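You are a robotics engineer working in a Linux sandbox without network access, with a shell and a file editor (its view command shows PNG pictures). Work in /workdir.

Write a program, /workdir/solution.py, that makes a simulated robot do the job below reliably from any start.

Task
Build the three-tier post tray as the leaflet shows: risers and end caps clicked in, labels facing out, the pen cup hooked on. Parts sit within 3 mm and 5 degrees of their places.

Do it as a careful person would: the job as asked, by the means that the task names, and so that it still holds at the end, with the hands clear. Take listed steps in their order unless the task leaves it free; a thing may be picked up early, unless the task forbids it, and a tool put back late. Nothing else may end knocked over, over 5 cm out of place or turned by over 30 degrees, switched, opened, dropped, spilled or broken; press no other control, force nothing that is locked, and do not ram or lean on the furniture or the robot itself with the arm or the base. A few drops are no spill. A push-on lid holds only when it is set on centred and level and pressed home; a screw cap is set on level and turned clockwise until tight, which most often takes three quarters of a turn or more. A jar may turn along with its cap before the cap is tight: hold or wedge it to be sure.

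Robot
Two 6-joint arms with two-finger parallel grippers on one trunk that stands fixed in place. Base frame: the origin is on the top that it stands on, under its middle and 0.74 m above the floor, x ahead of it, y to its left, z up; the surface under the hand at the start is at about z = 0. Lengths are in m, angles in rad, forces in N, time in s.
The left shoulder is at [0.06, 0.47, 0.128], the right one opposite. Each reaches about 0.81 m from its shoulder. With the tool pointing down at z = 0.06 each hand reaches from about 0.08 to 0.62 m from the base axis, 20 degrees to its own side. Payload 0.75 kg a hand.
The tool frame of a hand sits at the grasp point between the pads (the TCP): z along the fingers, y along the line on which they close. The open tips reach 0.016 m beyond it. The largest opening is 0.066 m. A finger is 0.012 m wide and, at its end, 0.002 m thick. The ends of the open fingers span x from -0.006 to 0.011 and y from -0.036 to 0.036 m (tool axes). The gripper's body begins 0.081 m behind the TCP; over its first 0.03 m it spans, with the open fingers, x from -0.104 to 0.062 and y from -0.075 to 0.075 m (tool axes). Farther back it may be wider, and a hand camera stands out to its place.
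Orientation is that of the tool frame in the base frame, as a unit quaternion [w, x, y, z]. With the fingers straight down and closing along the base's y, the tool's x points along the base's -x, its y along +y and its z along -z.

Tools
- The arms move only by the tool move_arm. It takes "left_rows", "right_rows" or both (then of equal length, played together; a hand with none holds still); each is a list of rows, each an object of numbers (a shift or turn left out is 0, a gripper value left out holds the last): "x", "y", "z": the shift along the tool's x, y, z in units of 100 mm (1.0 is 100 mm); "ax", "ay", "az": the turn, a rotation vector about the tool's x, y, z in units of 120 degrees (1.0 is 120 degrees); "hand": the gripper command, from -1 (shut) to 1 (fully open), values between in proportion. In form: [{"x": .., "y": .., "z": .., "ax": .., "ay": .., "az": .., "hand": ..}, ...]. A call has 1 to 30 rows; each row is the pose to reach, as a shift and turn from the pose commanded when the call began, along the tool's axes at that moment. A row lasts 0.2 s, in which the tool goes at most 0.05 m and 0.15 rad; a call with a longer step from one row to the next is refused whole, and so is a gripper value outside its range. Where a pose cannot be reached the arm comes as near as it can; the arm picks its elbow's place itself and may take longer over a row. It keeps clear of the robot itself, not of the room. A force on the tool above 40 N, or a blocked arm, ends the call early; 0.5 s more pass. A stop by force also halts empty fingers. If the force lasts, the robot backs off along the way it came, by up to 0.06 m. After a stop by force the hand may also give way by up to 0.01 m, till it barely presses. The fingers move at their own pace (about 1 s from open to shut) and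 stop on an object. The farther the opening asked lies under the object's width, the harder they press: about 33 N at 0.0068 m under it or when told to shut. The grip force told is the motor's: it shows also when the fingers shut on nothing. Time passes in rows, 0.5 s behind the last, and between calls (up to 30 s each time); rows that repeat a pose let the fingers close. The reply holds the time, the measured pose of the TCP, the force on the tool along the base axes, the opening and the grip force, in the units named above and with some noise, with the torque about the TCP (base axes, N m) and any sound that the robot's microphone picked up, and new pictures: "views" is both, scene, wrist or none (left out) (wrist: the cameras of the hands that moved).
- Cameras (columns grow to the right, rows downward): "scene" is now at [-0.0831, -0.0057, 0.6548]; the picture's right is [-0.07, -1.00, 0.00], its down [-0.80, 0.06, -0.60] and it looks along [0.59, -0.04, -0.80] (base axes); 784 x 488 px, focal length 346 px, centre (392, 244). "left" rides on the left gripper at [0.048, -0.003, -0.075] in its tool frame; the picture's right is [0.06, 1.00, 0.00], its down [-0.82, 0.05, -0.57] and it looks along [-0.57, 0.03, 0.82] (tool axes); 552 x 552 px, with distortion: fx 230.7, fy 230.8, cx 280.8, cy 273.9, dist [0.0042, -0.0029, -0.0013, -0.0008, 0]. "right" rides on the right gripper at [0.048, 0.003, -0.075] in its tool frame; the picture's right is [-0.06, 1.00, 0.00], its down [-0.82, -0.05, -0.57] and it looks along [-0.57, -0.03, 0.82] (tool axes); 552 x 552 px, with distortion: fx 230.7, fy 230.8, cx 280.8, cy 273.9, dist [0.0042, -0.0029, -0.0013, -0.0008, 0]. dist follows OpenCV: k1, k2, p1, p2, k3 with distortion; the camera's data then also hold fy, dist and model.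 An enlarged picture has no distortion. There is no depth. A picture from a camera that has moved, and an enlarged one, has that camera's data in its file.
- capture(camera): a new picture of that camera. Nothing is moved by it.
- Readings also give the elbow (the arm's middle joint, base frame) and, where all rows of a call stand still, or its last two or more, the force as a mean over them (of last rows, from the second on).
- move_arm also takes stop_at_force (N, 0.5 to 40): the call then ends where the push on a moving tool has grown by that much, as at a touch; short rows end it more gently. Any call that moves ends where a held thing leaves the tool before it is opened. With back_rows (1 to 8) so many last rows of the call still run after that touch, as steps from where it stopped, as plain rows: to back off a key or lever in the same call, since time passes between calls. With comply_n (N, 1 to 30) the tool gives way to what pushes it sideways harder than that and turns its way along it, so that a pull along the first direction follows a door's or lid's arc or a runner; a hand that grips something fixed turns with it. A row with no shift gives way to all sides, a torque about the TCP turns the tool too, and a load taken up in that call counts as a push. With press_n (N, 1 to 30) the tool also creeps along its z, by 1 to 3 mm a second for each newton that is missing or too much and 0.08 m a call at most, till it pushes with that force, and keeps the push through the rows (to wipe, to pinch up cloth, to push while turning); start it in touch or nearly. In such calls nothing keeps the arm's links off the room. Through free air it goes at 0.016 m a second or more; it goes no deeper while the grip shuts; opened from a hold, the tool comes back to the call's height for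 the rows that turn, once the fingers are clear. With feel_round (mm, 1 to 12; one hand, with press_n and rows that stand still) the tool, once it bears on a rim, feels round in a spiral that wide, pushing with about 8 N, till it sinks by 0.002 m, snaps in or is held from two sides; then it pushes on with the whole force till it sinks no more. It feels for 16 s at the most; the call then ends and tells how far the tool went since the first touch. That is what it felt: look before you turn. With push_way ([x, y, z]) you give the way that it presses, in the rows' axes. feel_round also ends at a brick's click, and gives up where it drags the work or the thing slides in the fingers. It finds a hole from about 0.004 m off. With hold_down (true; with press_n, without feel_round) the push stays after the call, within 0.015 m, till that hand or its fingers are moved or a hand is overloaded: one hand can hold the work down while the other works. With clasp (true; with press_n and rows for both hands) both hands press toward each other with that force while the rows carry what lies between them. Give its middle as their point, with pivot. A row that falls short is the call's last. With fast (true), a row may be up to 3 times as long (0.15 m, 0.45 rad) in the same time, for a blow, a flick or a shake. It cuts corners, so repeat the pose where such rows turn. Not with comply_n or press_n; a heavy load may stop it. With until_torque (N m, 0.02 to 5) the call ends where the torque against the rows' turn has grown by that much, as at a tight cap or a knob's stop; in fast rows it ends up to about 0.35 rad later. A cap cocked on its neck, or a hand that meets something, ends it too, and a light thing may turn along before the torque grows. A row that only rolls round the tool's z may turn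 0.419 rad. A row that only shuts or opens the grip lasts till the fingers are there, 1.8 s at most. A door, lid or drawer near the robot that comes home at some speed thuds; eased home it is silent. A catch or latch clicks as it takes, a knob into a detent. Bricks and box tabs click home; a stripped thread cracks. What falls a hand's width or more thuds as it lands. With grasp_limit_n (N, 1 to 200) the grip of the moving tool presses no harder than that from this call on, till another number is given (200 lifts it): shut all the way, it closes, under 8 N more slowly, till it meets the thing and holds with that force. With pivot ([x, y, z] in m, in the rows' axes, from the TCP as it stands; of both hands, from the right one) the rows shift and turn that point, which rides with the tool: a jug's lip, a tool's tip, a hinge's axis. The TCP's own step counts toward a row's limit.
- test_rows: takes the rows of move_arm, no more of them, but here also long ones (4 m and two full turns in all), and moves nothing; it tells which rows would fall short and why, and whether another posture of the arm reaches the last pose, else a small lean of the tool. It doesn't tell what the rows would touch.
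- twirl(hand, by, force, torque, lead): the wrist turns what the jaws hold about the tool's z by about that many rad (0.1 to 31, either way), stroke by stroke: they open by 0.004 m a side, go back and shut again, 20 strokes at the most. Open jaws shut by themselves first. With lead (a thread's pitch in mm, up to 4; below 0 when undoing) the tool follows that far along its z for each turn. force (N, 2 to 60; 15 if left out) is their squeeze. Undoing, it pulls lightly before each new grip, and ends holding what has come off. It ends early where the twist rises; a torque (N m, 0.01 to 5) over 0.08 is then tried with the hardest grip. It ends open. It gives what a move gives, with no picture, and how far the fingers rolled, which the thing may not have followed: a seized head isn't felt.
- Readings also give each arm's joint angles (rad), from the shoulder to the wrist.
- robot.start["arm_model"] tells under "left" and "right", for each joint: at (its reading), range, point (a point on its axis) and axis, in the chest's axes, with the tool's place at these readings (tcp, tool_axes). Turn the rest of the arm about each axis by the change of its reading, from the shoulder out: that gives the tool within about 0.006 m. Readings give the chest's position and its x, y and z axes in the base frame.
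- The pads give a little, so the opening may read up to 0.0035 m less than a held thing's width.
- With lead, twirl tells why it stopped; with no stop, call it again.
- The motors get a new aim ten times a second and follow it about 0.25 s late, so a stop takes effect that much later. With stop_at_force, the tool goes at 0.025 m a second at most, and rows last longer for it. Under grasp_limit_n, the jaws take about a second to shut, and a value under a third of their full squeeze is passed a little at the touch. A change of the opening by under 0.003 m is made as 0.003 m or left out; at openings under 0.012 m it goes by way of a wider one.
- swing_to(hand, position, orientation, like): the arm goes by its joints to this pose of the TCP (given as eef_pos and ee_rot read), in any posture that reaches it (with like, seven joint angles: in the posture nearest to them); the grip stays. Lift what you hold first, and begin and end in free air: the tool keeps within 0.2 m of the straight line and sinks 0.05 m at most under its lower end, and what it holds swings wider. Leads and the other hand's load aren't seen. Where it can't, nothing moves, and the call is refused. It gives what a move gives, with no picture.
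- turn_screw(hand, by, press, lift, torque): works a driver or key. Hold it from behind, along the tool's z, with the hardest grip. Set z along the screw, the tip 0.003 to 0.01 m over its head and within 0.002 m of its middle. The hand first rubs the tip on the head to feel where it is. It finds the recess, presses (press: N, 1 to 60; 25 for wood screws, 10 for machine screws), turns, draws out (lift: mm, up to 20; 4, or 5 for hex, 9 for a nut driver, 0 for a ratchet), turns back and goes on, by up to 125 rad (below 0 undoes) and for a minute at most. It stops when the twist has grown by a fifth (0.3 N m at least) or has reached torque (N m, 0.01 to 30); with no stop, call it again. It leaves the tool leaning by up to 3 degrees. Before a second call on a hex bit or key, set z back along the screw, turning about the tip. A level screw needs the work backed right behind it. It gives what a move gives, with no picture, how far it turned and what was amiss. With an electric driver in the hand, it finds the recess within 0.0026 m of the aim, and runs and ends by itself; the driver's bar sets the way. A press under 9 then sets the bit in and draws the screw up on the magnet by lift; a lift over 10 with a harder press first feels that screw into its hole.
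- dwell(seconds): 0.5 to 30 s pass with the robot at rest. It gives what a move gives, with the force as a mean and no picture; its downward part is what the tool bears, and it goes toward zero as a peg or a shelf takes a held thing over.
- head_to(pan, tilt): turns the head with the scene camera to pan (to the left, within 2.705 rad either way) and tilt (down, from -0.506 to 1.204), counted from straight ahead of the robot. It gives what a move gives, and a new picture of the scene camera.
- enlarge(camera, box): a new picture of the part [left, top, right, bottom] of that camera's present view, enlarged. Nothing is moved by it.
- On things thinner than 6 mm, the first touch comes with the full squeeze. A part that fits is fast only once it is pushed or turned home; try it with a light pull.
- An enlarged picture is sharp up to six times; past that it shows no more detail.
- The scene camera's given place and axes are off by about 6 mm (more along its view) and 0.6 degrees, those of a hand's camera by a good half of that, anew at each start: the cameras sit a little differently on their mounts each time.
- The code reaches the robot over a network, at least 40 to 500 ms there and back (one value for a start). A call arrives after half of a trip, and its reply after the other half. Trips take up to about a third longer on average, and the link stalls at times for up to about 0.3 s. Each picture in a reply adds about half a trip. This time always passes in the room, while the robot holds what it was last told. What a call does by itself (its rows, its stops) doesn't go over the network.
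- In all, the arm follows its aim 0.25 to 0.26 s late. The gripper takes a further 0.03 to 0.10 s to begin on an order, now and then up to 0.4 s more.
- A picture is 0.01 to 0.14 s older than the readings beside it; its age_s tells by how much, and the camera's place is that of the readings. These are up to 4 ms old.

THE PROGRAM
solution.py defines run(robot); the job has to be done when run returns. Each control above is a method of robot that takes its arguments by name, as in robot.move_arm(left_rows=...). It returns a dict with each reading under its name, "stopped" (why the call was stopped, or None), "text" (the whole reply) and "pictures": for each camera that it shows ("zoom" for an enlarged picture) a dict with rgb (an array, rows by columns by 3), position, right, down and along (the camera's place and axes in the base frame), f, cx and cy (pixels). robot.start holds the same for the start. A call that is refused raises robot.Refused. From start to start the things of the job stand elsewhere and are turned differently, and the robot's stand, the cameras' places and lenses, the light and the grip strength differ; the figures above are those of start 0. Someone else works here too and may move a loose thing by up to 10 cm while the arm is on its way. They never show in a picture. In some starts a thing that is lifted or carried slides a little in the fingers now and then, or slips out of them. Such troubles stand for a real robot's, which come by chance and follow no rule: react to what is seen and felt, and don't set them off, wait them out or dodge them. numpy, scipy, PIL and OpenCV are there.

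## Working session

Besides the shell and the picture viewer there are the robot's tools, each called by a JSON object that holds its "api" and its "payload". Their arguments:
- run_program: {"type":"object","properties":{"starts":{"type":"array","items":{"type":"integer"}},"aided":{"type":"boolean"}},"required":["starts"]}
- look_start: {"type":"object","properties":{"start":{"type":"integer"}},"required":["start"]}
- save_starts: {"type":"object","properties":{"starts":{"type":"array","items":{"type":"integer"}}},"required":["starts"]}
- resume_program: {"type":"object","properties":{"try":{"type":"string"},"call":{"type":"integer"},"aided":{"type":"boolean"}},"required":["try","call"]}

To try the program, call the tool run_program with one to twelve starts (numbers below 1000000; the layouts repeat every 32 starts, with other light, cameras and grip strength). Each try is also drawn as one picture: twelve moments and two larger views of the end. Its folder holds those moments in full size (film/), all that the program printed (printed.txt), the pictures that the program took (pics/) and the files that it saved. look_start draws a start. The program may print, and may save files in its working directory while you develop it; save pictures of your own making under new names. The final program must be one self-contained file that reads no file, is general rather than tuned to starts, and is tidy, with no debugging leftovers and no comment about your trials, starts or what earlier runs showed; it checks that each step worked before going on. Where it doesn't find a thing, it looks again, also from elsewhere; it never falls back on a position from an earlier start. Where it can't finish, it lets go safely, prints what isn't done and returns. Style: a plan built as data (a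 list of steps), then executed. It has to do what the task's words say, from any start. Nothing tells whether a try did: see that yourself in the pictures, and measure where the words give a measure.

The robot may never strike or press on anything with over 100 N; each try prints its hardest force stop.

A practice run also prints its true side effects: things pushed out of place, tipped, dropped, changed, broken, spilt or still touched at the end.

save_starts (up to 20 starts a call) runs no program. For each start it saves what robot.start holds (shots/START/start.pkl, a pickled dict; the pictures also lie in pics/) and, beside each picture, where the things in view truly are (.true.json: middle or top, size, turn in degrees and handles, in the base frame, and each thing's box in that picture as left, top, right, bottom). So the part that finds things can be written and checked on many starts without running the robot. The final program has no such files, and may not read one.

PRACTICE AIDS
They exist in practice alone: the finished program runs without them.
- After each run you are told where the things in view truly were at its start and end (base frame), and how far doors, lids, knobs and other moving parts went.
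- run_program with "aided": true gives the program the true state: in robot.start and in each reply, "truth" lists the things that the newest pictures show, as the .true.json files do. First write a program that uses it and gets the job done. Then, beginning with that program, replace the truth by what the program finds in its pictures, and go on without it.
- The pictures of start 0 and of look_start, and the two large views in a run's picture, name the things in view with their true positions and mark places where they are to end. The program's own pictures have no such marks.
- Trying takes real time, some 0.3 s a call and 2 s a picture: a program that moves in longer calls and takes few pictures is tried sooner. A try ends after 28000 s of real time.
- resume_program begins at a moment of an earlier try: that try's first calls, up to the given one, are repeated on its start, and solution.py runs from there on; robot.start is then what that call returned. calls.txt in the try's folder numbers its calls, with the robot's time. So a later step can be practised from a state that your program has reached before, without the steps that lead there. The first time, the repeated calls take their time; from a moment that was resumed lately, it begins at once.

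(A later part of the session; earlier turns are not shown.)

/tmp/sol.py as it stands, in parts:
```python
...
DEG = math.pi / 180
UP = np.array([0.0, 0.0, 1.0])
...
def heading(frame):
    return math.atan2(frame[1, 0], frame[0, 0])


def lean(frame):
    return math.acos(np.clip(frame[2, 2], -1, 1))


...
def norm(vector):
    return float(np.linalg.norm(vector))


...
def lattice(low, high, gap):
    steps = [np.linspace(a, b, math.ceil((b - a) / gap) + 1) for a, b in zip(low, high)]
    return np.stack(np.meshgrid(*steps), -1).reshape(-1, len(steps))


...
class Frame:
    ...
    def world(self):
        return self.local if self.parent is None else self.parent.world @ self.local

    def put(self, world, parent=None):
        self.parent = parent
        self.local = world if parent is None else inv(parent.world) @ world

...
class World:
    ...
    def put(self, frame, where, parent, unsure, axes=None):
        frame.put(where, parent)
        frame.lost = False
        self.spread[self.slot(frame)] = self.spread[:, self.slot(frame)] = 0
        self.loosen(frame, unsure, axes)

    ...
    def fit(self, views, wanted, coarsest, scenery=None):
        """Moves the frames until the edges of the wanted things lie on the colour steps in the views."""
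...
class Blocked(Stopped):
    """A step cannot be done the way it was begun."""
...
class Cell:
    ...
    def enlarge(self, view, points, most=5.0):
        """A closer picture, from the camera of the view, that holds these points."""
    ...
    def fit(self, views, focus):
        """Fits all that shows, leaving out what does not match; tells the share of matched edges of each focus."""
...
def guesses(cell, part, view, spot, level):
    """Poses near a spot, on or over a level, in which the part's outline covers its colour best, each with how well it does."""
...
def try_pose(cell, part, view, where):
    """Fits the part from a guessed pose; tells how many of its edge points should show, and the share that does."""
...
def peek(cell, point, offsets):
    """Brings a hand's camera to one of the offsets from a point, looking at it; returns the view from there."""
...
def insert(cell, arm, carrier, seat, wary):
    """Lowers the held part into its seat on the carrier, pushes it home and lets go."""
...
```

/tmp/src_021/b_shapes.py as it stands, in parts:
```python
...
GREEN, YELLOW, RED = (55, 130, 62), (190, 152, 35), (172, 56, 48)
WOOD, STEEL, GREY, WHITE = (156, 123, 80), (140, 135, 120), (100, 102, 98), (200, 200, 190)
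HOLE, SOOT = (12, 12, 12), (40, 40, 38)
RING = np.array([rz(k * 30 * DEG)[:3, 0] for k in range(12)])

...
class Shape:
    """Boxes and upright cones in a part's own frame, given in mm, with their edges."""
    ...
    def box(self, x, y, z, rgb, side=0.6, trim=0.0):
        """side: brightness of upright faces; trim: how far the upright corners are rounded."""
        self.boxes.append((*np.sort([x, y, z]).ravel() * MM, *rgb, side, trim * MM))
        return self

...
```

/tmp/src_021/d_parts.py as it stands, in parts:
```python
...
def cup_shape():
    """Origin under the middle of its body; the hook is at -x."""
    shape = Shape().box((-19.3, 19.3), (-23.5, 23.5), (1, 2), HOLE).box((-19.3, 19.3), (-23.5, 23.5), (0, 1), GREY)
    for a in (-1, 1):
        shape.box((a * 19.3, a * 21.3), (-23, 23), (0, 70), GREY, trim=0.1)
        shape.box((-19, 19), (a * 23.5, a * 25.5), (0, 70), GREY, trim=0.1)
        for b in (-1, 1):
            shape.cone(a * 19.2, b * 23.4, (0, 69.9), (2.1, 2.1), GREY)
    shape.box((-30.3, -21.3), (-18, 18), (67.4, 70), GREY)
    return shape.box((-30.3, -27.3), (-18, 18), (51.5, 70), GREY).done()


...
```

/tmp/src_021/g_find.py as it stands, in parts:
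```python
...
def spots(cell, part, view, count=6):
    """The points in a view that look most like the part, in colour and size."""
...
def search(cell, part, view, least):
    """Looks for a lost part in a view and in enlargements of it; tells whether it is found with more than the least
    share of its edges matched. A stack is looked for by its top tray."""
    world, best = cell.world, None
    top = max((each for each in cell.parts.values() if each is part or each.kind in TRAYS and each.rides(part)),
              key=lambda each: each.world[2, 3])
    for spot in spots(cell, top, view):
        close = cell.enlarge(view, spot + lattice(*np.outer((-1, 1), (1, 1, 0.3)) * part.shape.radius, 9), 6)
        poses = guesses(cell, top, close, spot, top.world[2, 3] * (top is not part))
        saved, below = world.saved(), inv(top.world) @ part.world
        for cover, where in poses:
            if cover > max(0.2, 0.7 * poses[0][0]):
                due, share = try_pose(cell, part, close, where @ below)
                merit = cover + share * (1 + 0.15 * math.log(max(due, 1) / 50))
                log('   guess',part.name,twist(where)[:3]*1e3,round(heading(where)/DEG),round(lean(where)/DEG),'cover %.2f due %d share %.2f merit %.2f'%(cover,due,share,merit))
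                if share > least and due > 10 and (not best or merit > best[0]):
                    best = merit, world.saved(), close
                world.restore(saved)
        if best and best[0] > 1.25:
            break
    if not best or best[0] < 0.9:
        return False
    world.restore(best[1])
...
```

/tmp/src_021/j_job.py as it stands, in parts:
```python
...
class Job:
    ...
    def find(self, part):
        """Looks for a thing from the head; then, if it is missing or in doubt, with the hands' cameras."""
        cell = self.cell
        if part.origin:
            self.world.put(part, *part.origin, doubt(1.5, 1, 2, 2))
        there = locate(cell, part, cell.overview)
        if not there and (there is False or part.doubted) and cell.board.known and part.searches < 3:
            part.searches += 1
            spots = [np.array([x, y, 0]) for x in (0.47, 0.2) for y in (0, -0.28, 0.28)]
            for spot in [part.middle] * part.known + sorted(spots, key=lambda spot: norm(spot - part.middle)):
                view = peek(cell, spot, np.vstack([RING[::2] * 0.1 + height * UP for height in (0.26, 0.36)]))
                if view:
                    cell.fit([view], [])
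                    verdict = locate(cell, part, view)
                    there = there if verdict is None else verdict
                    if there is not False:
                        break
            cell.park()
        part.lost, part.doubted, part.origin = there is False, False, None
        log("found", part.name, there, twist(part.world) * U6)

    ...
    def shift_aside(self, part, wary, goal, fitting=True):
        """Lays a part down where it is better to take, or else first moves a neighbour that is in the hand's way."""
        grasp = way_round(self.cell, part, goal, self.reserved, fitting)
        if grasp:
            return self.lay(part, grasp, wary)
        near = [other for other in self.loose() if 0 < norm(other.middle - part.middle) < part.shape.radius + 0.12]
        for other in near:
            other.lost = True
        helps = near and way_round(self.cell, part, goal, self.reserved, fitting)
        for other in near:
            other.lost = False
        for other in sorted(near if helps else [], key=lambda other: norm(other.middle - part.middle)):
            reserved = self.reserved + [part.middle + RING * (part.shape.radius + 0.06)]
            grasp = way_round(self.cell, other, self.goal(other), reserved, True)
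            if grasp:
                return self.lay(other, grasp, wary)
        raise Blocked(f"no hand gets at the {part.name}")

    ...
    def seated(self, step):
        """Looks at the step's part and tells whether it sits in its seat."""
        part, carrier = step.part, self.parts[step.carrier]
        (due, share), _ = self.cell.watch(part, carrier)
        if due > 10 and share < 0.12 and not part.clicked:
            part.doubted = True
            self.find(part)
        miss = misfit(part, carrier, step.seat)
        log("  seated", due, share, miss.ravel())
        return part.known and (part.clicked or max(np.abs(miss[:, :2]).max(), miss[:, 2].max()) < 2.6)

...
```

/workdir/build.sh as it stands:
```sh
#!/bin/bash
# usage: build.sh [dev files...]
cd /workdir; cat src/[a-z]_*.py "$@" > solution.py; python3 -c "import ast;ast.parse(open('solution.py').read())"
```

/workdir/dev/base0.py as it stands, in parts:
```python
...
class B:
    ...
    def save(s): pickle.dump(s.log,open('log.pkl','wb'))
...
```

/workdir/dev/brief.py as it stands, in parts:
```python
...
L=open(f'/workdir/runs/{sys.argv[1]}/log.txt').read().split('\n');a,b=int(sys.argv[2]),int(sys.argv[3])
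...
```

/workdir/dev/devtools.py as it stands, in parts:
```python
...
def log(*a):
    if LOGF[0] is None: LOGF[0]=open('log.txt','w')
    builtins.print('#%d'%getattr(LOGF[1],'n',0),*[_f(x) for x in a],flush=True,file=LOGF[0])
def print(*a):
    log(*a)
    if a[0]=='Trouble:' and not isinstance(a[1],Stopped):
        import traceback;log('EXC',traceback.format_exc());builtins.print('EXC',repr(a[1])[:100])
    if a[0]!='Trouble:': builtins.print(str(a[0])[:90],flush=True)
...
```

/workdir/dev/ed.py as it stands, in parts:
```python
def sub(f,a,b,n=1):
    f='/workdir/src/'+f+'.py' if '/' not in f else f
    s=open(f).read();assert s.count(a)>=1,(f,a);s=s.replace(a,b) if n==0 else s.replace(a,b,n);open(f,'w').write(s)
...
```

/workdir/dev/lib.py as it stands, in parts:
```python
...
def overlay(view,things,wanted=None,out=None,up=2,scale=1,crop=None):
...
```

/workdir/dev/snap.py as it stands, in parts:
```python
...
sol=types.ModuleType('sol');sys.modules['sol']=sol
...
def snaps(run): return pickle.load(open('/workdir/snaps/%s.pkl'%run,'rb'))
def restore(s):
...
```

View /tmp/m.png

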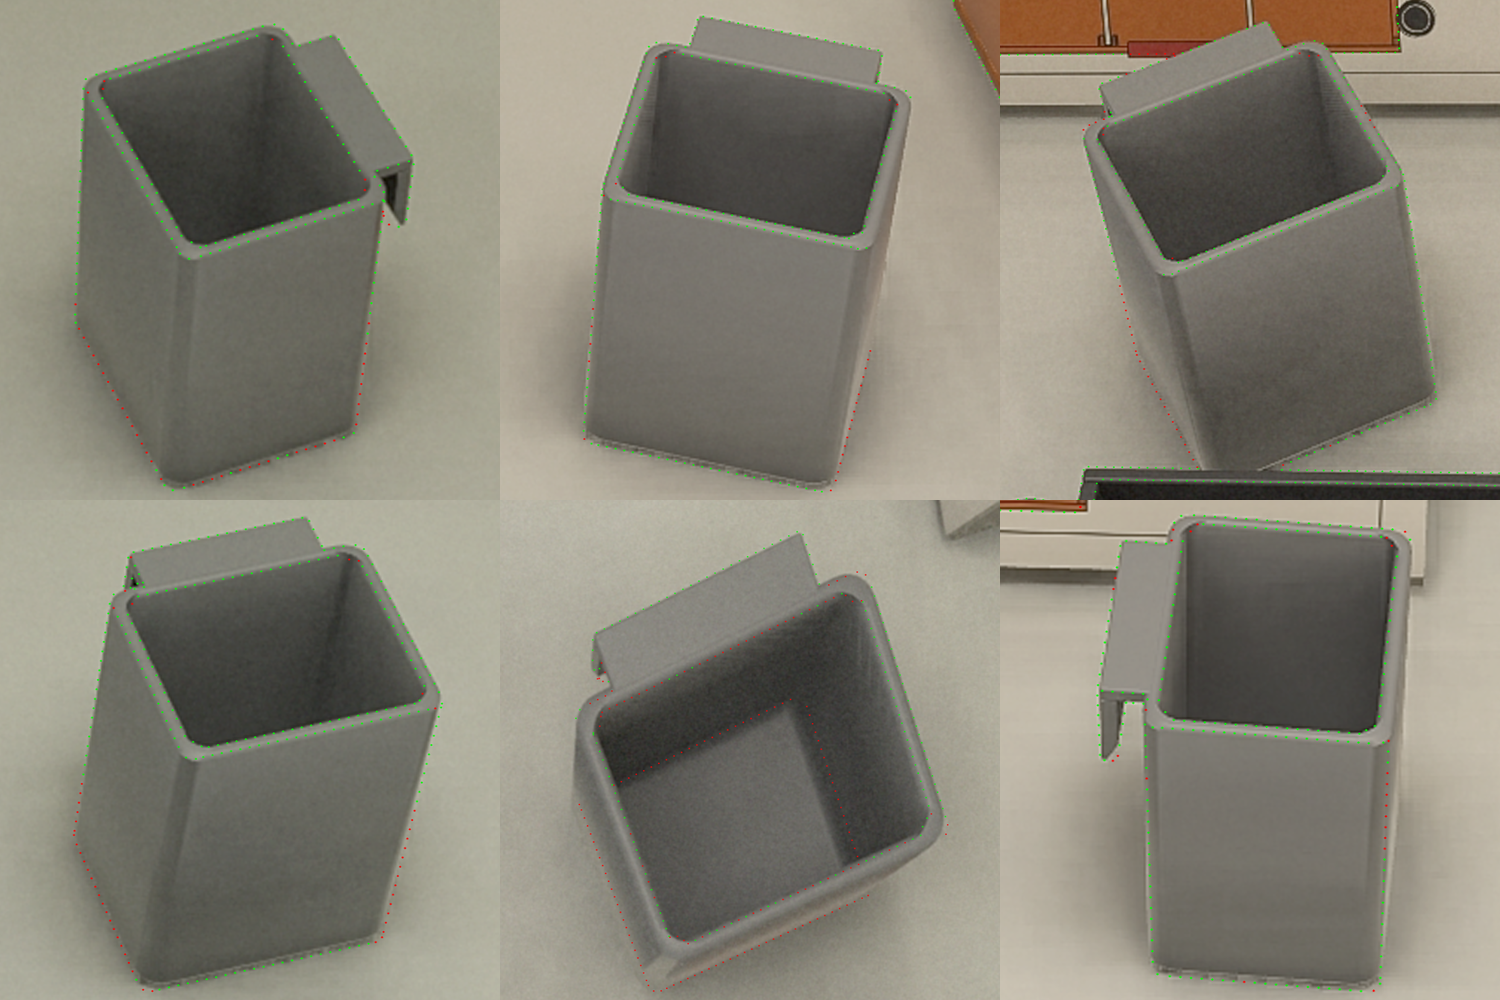

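```bash
cd /workdir && python3 - <<'E'
import sys; sys.path.insert(0,'dev')
from ed import *
sub('src/d_parts.py','''Shape().box((-19.3, 19.3), (-23.5, 23.5), (1, 2), HOLE).box((-19.3, 19.3), (-23.5, 23.5), (0, 1), GREY)
''','''Shape().box((-19.3, 19.3), (-23.5, 23.5), (0, 1), GREY)
    shape.box((-19.3, 19.3), (-23.5, 23.5), (1, 2), np.array(GREY) * 0.55)
''')
sub('src/b_shapes.py','''WOOD, STEEL, GREY, WHITE = (156, 123, 80), (140, 135, 120), (100, 102, 98), (200, 200, 190)
HOLE, SOOT = (12, 12, 12), (40, 40, 38)
''','''WOOD, STEEL, SOOT = (156, 123, 80), (140, 135, 120), (40, 40, 38)
GREY, WHITE = (100, 102, 98), (200, 200, 190)
''')
sub('src/g_find.py','''                merit = cover + share * (1 + 0.15 * math.log(max(due, 1) / 50))
''','''                unusual = norm(where[2, :3] - part.kind.rests[0][2, :3]) > 0.1
                merit = cover + share * (1 + 0.15 * math.log(max(due, 1) / 50)) - 0.12 * unusual
''')
sub('src/j_job.py','''                view = peek(cell, spot, np.vstack([RING[::2] * 0.1 + height * UP for height in (0.26, 0.36)]))
''','''                offsets = np.vstack([RING * 0.1 + height * UP for height in (0.26, 0.36)])
                view = peek(cell, spot, cell.chance.permutation(offsets)[:12 // part.searches])
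''')
sub('src/j_job.py','''        raise Blocked(f"no hand gets at the {part.name}")''','''        part.doubted = True
        raise Blocked(f"no hand gets at the {part.name}")''')
E
grep -n HOLE\\b src/*; cd dev; cat > t37.py <<'E'
from snap import *
for s in snaps('cup'):
    if s['caller']=='search':
        c,views,focus=restore(s);p=focus[0];v=views[0];true=p.world;spot=p.middle;p.lost=True;c.gains={};p.backdrop=None
        sol.spots=lambda *a:[spot];c.enlarge=lambda *a:v;L=[];sol.log=lambda *a:L.append(a)
        search(c,p,v,0.25);L.sort(key=lambda a:a[-1][-4:],reverse=True)
        print(s['run'],s['n'],round(heading(true)/DEG),[(a[3],a[4],a[-1][-4:]) for a in L[:3]])
E
python3 t37.py; cd ..; f(){ awk -v a=$2 -v b=$3 '{n=substr($1,2)+0; if(n>=a&&n<=b) print}' runs/$1/log.txt | grep -v "guess\|held 5" | cut -c1-135; }; f 021_start27 800 830; python3 dev/brief.py 021_start44 574 640;  python3 dev/brief.py 021_start8 543 600
```

```text
019_start14 27 158 [(160, 0, '1.68'), (-20, 0, '1.48'), (160, 180, '1.39')]
019_start33 27 -86 [(-80, 0, '1.61'), (-170, 0, '1.35'), (100, 0, '1.34')]
019_start35 27 -83 [(-80, 0, '1.72'), (100, 0, '1.46'), (170, 0, '1.32')]
019_start44 77 -153 [(-160, 0, '1.69'), (20, 0, '1.46'), (-60, 0, '1.37')]
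020_start13 13 112 [(110, 0, '1.68'), (-70, 0, '1.47'), (110, 180, '1.36')]
020_start16 13 95 [(90, 0, '1.74'), (-90, 0, '1.47'), (-90, 180, '1.32')]
020_start18 13 -123 [(-120, 0, '1.61'), (60, 0, '1.45'), (-120, 180, '1.38')]
020_start19 13 165 [(170, 0, '1.71'), (170, 180, '1.54'), (-10, 0, '1.50')]
020_start22 13 27 [(30, 0, '1.83'), (-150, 0, '1.56'), (-150, 180, '1.54')]
020_start24 13 159 [(170, 0, '1.73'), (-20, 0, '1.54'), (170, 180, '1.42')]
020_start44 13 -151 [(-160, 0, '1.68'), (20, 0, '1.43'), (-60, 0, '1.38')]
020_start44 80 -157 [(-160, 0, '1.43'), (10, 0, '1.23'), (110, 0, '1.21')]
020_start9 13 27 [(20, 0, '1.69'), (-160, 0, '1.54'), (-160, 180, '1.44')]
021_start11 13 -165 [(-170, 0, '1.67'), (10, 0, '1.51'), (-170, 180, '1.41')]
021_start13 13 112 [(110, 0, '1.68'), (-70, 0, '1.46'), (110, 180, '1.35')]
021_start15 13 -83 [(-80, 0, '1.66'), (100, 0, '1.48'), (180, 0, '1.45')]
021_start15 724 -84 [(10, 0, '1.19'), (-80, 180, '1.16'), (100, 0, '1.14')]
021_start27 13 81 [(80, 0, '1.71'), (180, 0, '1.45'), (-100, 0, '1.39')]
021_start29 13 -100 [(-100, 0, '1.68'), (80, 0, '1.38'), (170, 0, '1.36')]
021_start8 13 -96 [(-100, 0, '1.73'), (80, 0, '1.45'), (180, 0, '1.37')]
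#800   seated 13.9987 0.8987 [0.0 0.1 -0.6]
#800 #### step end cap True
#800 == fit end cap 4 left [-15.6 0.0 13.9 0.0 117.0 0.0] 0.04 5.2668
#802   look 40.0 0.8869 0.8869 [-16.3 0.8 33.5 -0.3 -0.3 -0.4]
#806   look 46.2 0.8913 0.8913 [-8.0 -0.0 16.7 0.1 -0.2 0.0]
#808   look 53.2 0.8511 0.8511 [-0.1 1.0 -0.2 -0.1 -0.2 -0.3]
#809   grip 0.0185 32.7
#812   held 0.3 [[147.2, 0.8]] [-1.3 0.2 1.2 0.1 2.6 -0.2]
#812 Trouble: no room for the hand where the end cap 4 goes
#817   held 0.3 [[146.48, 0.82]] [-1.3 0.2 1.3 0.1 2.5 -0.2]
#822   laid [0.0, 0.0] [101.5 271.3 10.0 74.1 74.1 -90.7]
#825 confirm end cap 4 61.6 0.0454
#825 confirm end cap 4 60.84 0.7829
#825 found end cap 4 True [91.2 276.2 7.6 73.6 74.5 -90.2]
#825 == fit end cap 4 left [-15.6 0.0 13.9 0.0 117.0 0.0] 0.04 5.1737
#827   look 42.2 0.9285 0.9285 [-16.6 -0.5 29.9 -0.0 -0.0 -0.4]
#830   look 46.2 0.9305 0.9305 [-8.7 -0.4 16.1 -0.1 0.0 0.1]
#574 seated 144.865 0.7804 [0.4 0.9 1.6 0.0 0.9 0.8]
#574 == fit divider 1 right [-0.0 -1.6 38.7 -114.7 114.7 23.2] 0.023 1.4644
#583 grip 0.0018 32.1
#596 [[144.44 0.82] [382.18 0.78]] [0.4 -0.1 1.8 0.4 0.3 0.1] aim 0.0 0.0 | -0.3 -3.1 34.2 > 0.7 2.9 25.6 >> 0.9 2.3 24.5
#606 [[144.96 0.83] [381.8 0.79]] [0.5 -0.1 2.2 0.5 0.1 0.1] aim -1.7 0.5 | -1.6 -3.2 32.6 > -0.5 3.4 25.7 >> 0.1 3.2 21.9
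#618 [[152.75 0.83] [377.89 0.77]] [1.5 -0.1 2.1 0.6 -2.7 0.1] aim -0.9 -1.5 | -1.3 -4.8 31.6 > -2.2 2.8 23.2 >> -2.0 4.5 22.1
#628 [[151.2 0.81] [397.59 0.77]] [2.2 -0.1 2.1 0.7 -6.4 0.0] aim 0.2 -2.5 | -0.5 -5.8 32.9 > 0.1 -1.5 16.4 >> 0.8 0.1 0.3
#543 seated 364.8218 0.8026 [0.1 0.2 -0.0 -0.0 0.2 -0.1 0.0 -0.0 0.4 0.1 -0.0 0.5]
#543 == fit red label right [-0.4 0.0 25.0 0.0 174.3 0.0] 0.028 1.1286
#551 grip 0.0074 30.1
#560 [[43.01 0.65] [61.05 0.49]] [-1.0 0.0 -0.0 0.0 1.3 0.0] pre 0.8 -1.1 22.1 pin 0.9 -1.4 22.1 aim 0.0 0.0 | 0.8 0.1 17.4 > 0.8 0.3 14.2 >> 0.8 0.4 13.4
#570 [[42.6 0.58] [61.18 0.48]] [-1.1 -0.0 0.1 0.3 2.2 0.0] pre -0.3 0.2 21.4 pin -0.5 -0.2 20.6 aim -0.8 0.0 | -0.8 0.2 16.8 > -0.5 0.6 12.9 >> -0.9 0.8 14.1
#579 [[42.75 0.59] [58.65 0.48]] [-1.1 0.1 -0.3 0.5 3.1 0.0] pre -0.3 -0.7 20.2 pin 0.1 -1.0 19.9 aim -0.5 -0.6 | -0.1 -0.3 17.1 > -0.2 0.2 13.9 >> -0.5 0.1 14.1
#588 [[42.75 0.6] [59.28 0.46]] [-1.1 0.1 -0.3 0.7 3.1 0.0] pre 0.2 -0.7 20.2 pin 0.4 -1.0 19.9 aim 0.1 -1.2 | -0.3 -1.0 17.1 > 0.3 -1.4 12.9 >> 0.6 -1.5 -0.2
#600 seated 32.6064 0.699 [0.3 -1.7 0.5 0.3 -1.6 0.3]
#600 == fit divider 2 right [0.0 1.2 38.8 118.0 118.0 -17.8] 0.023 1.2055
```

```bash
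cd /workdir/dev; cat > t38.py <<'E'
from snap import *
from PIL import Image
s=[s for s in snaps('cup') if s['caller']=='search' and s['n']==724][0]
ims=[]
for k in (1,2,3):
    c,views,focus=restore(s);p=focus[0];v=views[0];spot=p.middle;p.lost=True;c.gains={};p.backdrop=None
    v=c.view(dict(rgb=cv2.resize(v.rgb,None,fx=1/k,fy=1/k,interpolation=cv2.INTER_AREA),f=v.f/k,cx=(v.centre[0]+.5)/k,cy=(v.centre[1]+.5)/k),v.camera)
    sol.spots=lambda *a:[spot];c.enlarge=lambda *a:v;L=[];sol.log=lambda *a:L.append(a)
    search(c,p,v,0.25);L.sort(key=lambda a:a[-1][-4:],reverse=True)
    print(k,[(a[3],a[4],a[-1][6:]) for a in L[:3]+[a for a in L if a[3:5]==(-80,0)]])
    w=[w for _,w in (setattr(p,'lost',True) or guesses(c,p,v,spot,0)) if round(heading(w)/DEG)==-80 and lean(w)<.1][0]
    c.world.put(p,w,None,np.zeros(6));c.world.fit([v],[p],1);a=overlay(v,c.world,up=k)
    try_pose(c,p,v,w);ims.append(np.vstack([a[80:460,130:470],overlay(v,c.world,up=k)[80:460,130:470]]))
Image.fromarray(np.hstack(ims)).save('/tmp/m.png')
E
python3 t38.py
```

```text
1 [(10, 0, '0.80 due 193 share 0.32 merit 1.19'), (-80, 180, '0.86 due 94 share 0.38 merit 1.16'), (100, 0, '0.76 due 200 share 0.32 merit 1.14')]Traceback (most recent call last):
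  File "/workdir/dev/t38.py", line 11, in <module>
    w=[w for _,w in (setattr(p,'lost',True) or guesses(c,p,v,spot,0)) if round(heading(w)/DEG)==-80 and lean(w)<.1][0]
      ~~~~~~~~~~~~~~~~~~~~~~~~~~~~~~~~~~~~~~~~~~~~~~~~~~~~~~~~~~~~~~~~~~~~~~~~~~~~~~~~~~~~~~~~~~~~~~~~~~~~~~~~~~~~~^^^
IndexError: list index out of range
```

View /tmp/m.png

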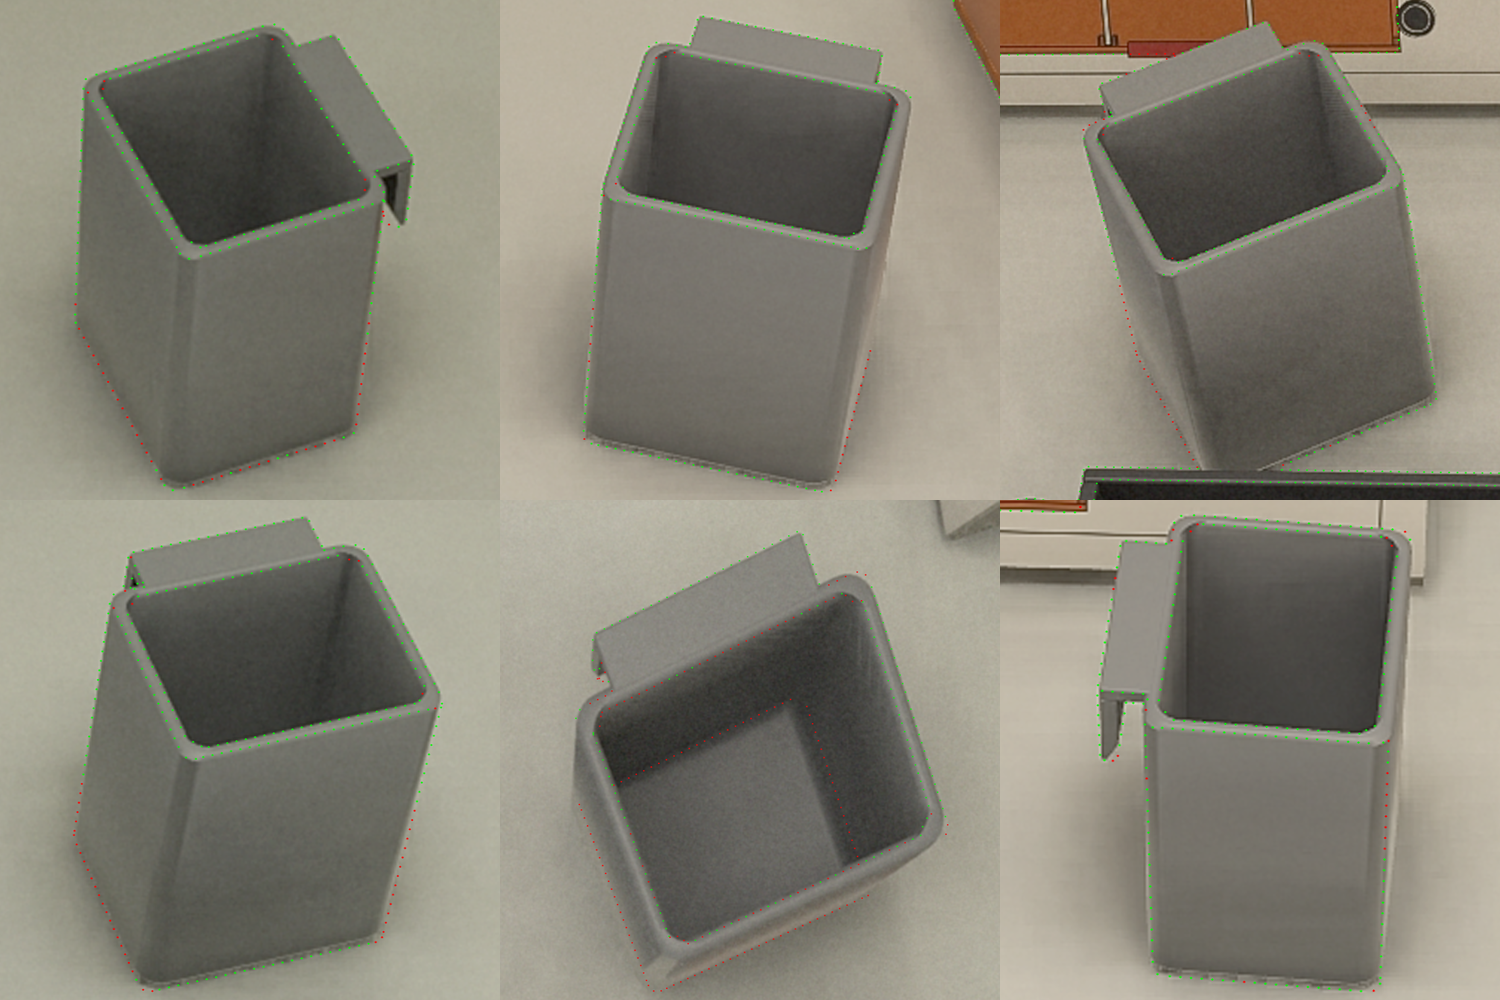

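```bash
cd /workdir/dev; sed -i 's/if a\[3:5\]==(-80,0)/if a[4]==0 and -130<a[3]<-40/; s/round(heading(w)\/DEG)==-80/-130<heading(w)\/DEG<-40/' t38.py; python3 t38.py || rm /tmp/m.png
```

```text
1 [(10, 0, '0.80 due 193 share 0.32 merit 1.19'), (-80, 180, '0.86 due 94 share 0.38 merit 1.16'), (100, 0, '0.76 due 200 share 0.32 merit 1.14'), (-70, 0, '0.76 due 210 share 0.13 merit 0.92')]
2 [(-80, 0, '0.75 due 102 share 0.61 merit 1.43'), (10, 0, '0.79 due 85 share 0.43 merit 1.25'), (90, 0, '0.76 due 100 share 0.44 merit 1.24'), (-80, 0, '0.75 due 102 share 0.61 merit 1.43')]
3 [(-80, 0, '0.74 due 62 share 0.71 merit 1.48'), (90, 0, '0.75 due 64 share 0.50 merit 1.27'), (-80, 180, '0.84 due 42 share 0.54 merit 1.25'), (-80, 0, '0.74 due 62 share 0.71 merit 1.48'), (-60, 0, '0.74 due 75 share 0.22 merit 0.98')]
```

```bash
cd /workdir && python3 - <<'E'
import sys; sys.path.insert(0,'dev')
from ed import *
sub('src/g_find.py','''    for spot in spots(cell, top, view):
        close = cell.enlarge(view, spot + lattice(*np.outer((-1, 1), (1, 1, 0.3)) * part.shape.radius, 9), 6)
''','''    around = lattice((-1, -1, -0.3), (1, 1, 0.3), 9) * part.shape.radius * (1 if view.camera is cell.eye else 2)
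    for spot in spots(cell, top, view):
        close = cell.enlarge(view, spot + around, 6)
''')
E
./build.sh dev/devtools.py; cp -r src /tmp/src_022; rm -rf runs/020_start13/ov1[2-9]* runs/020_start13/ov2*
```

```text
(no output)
```

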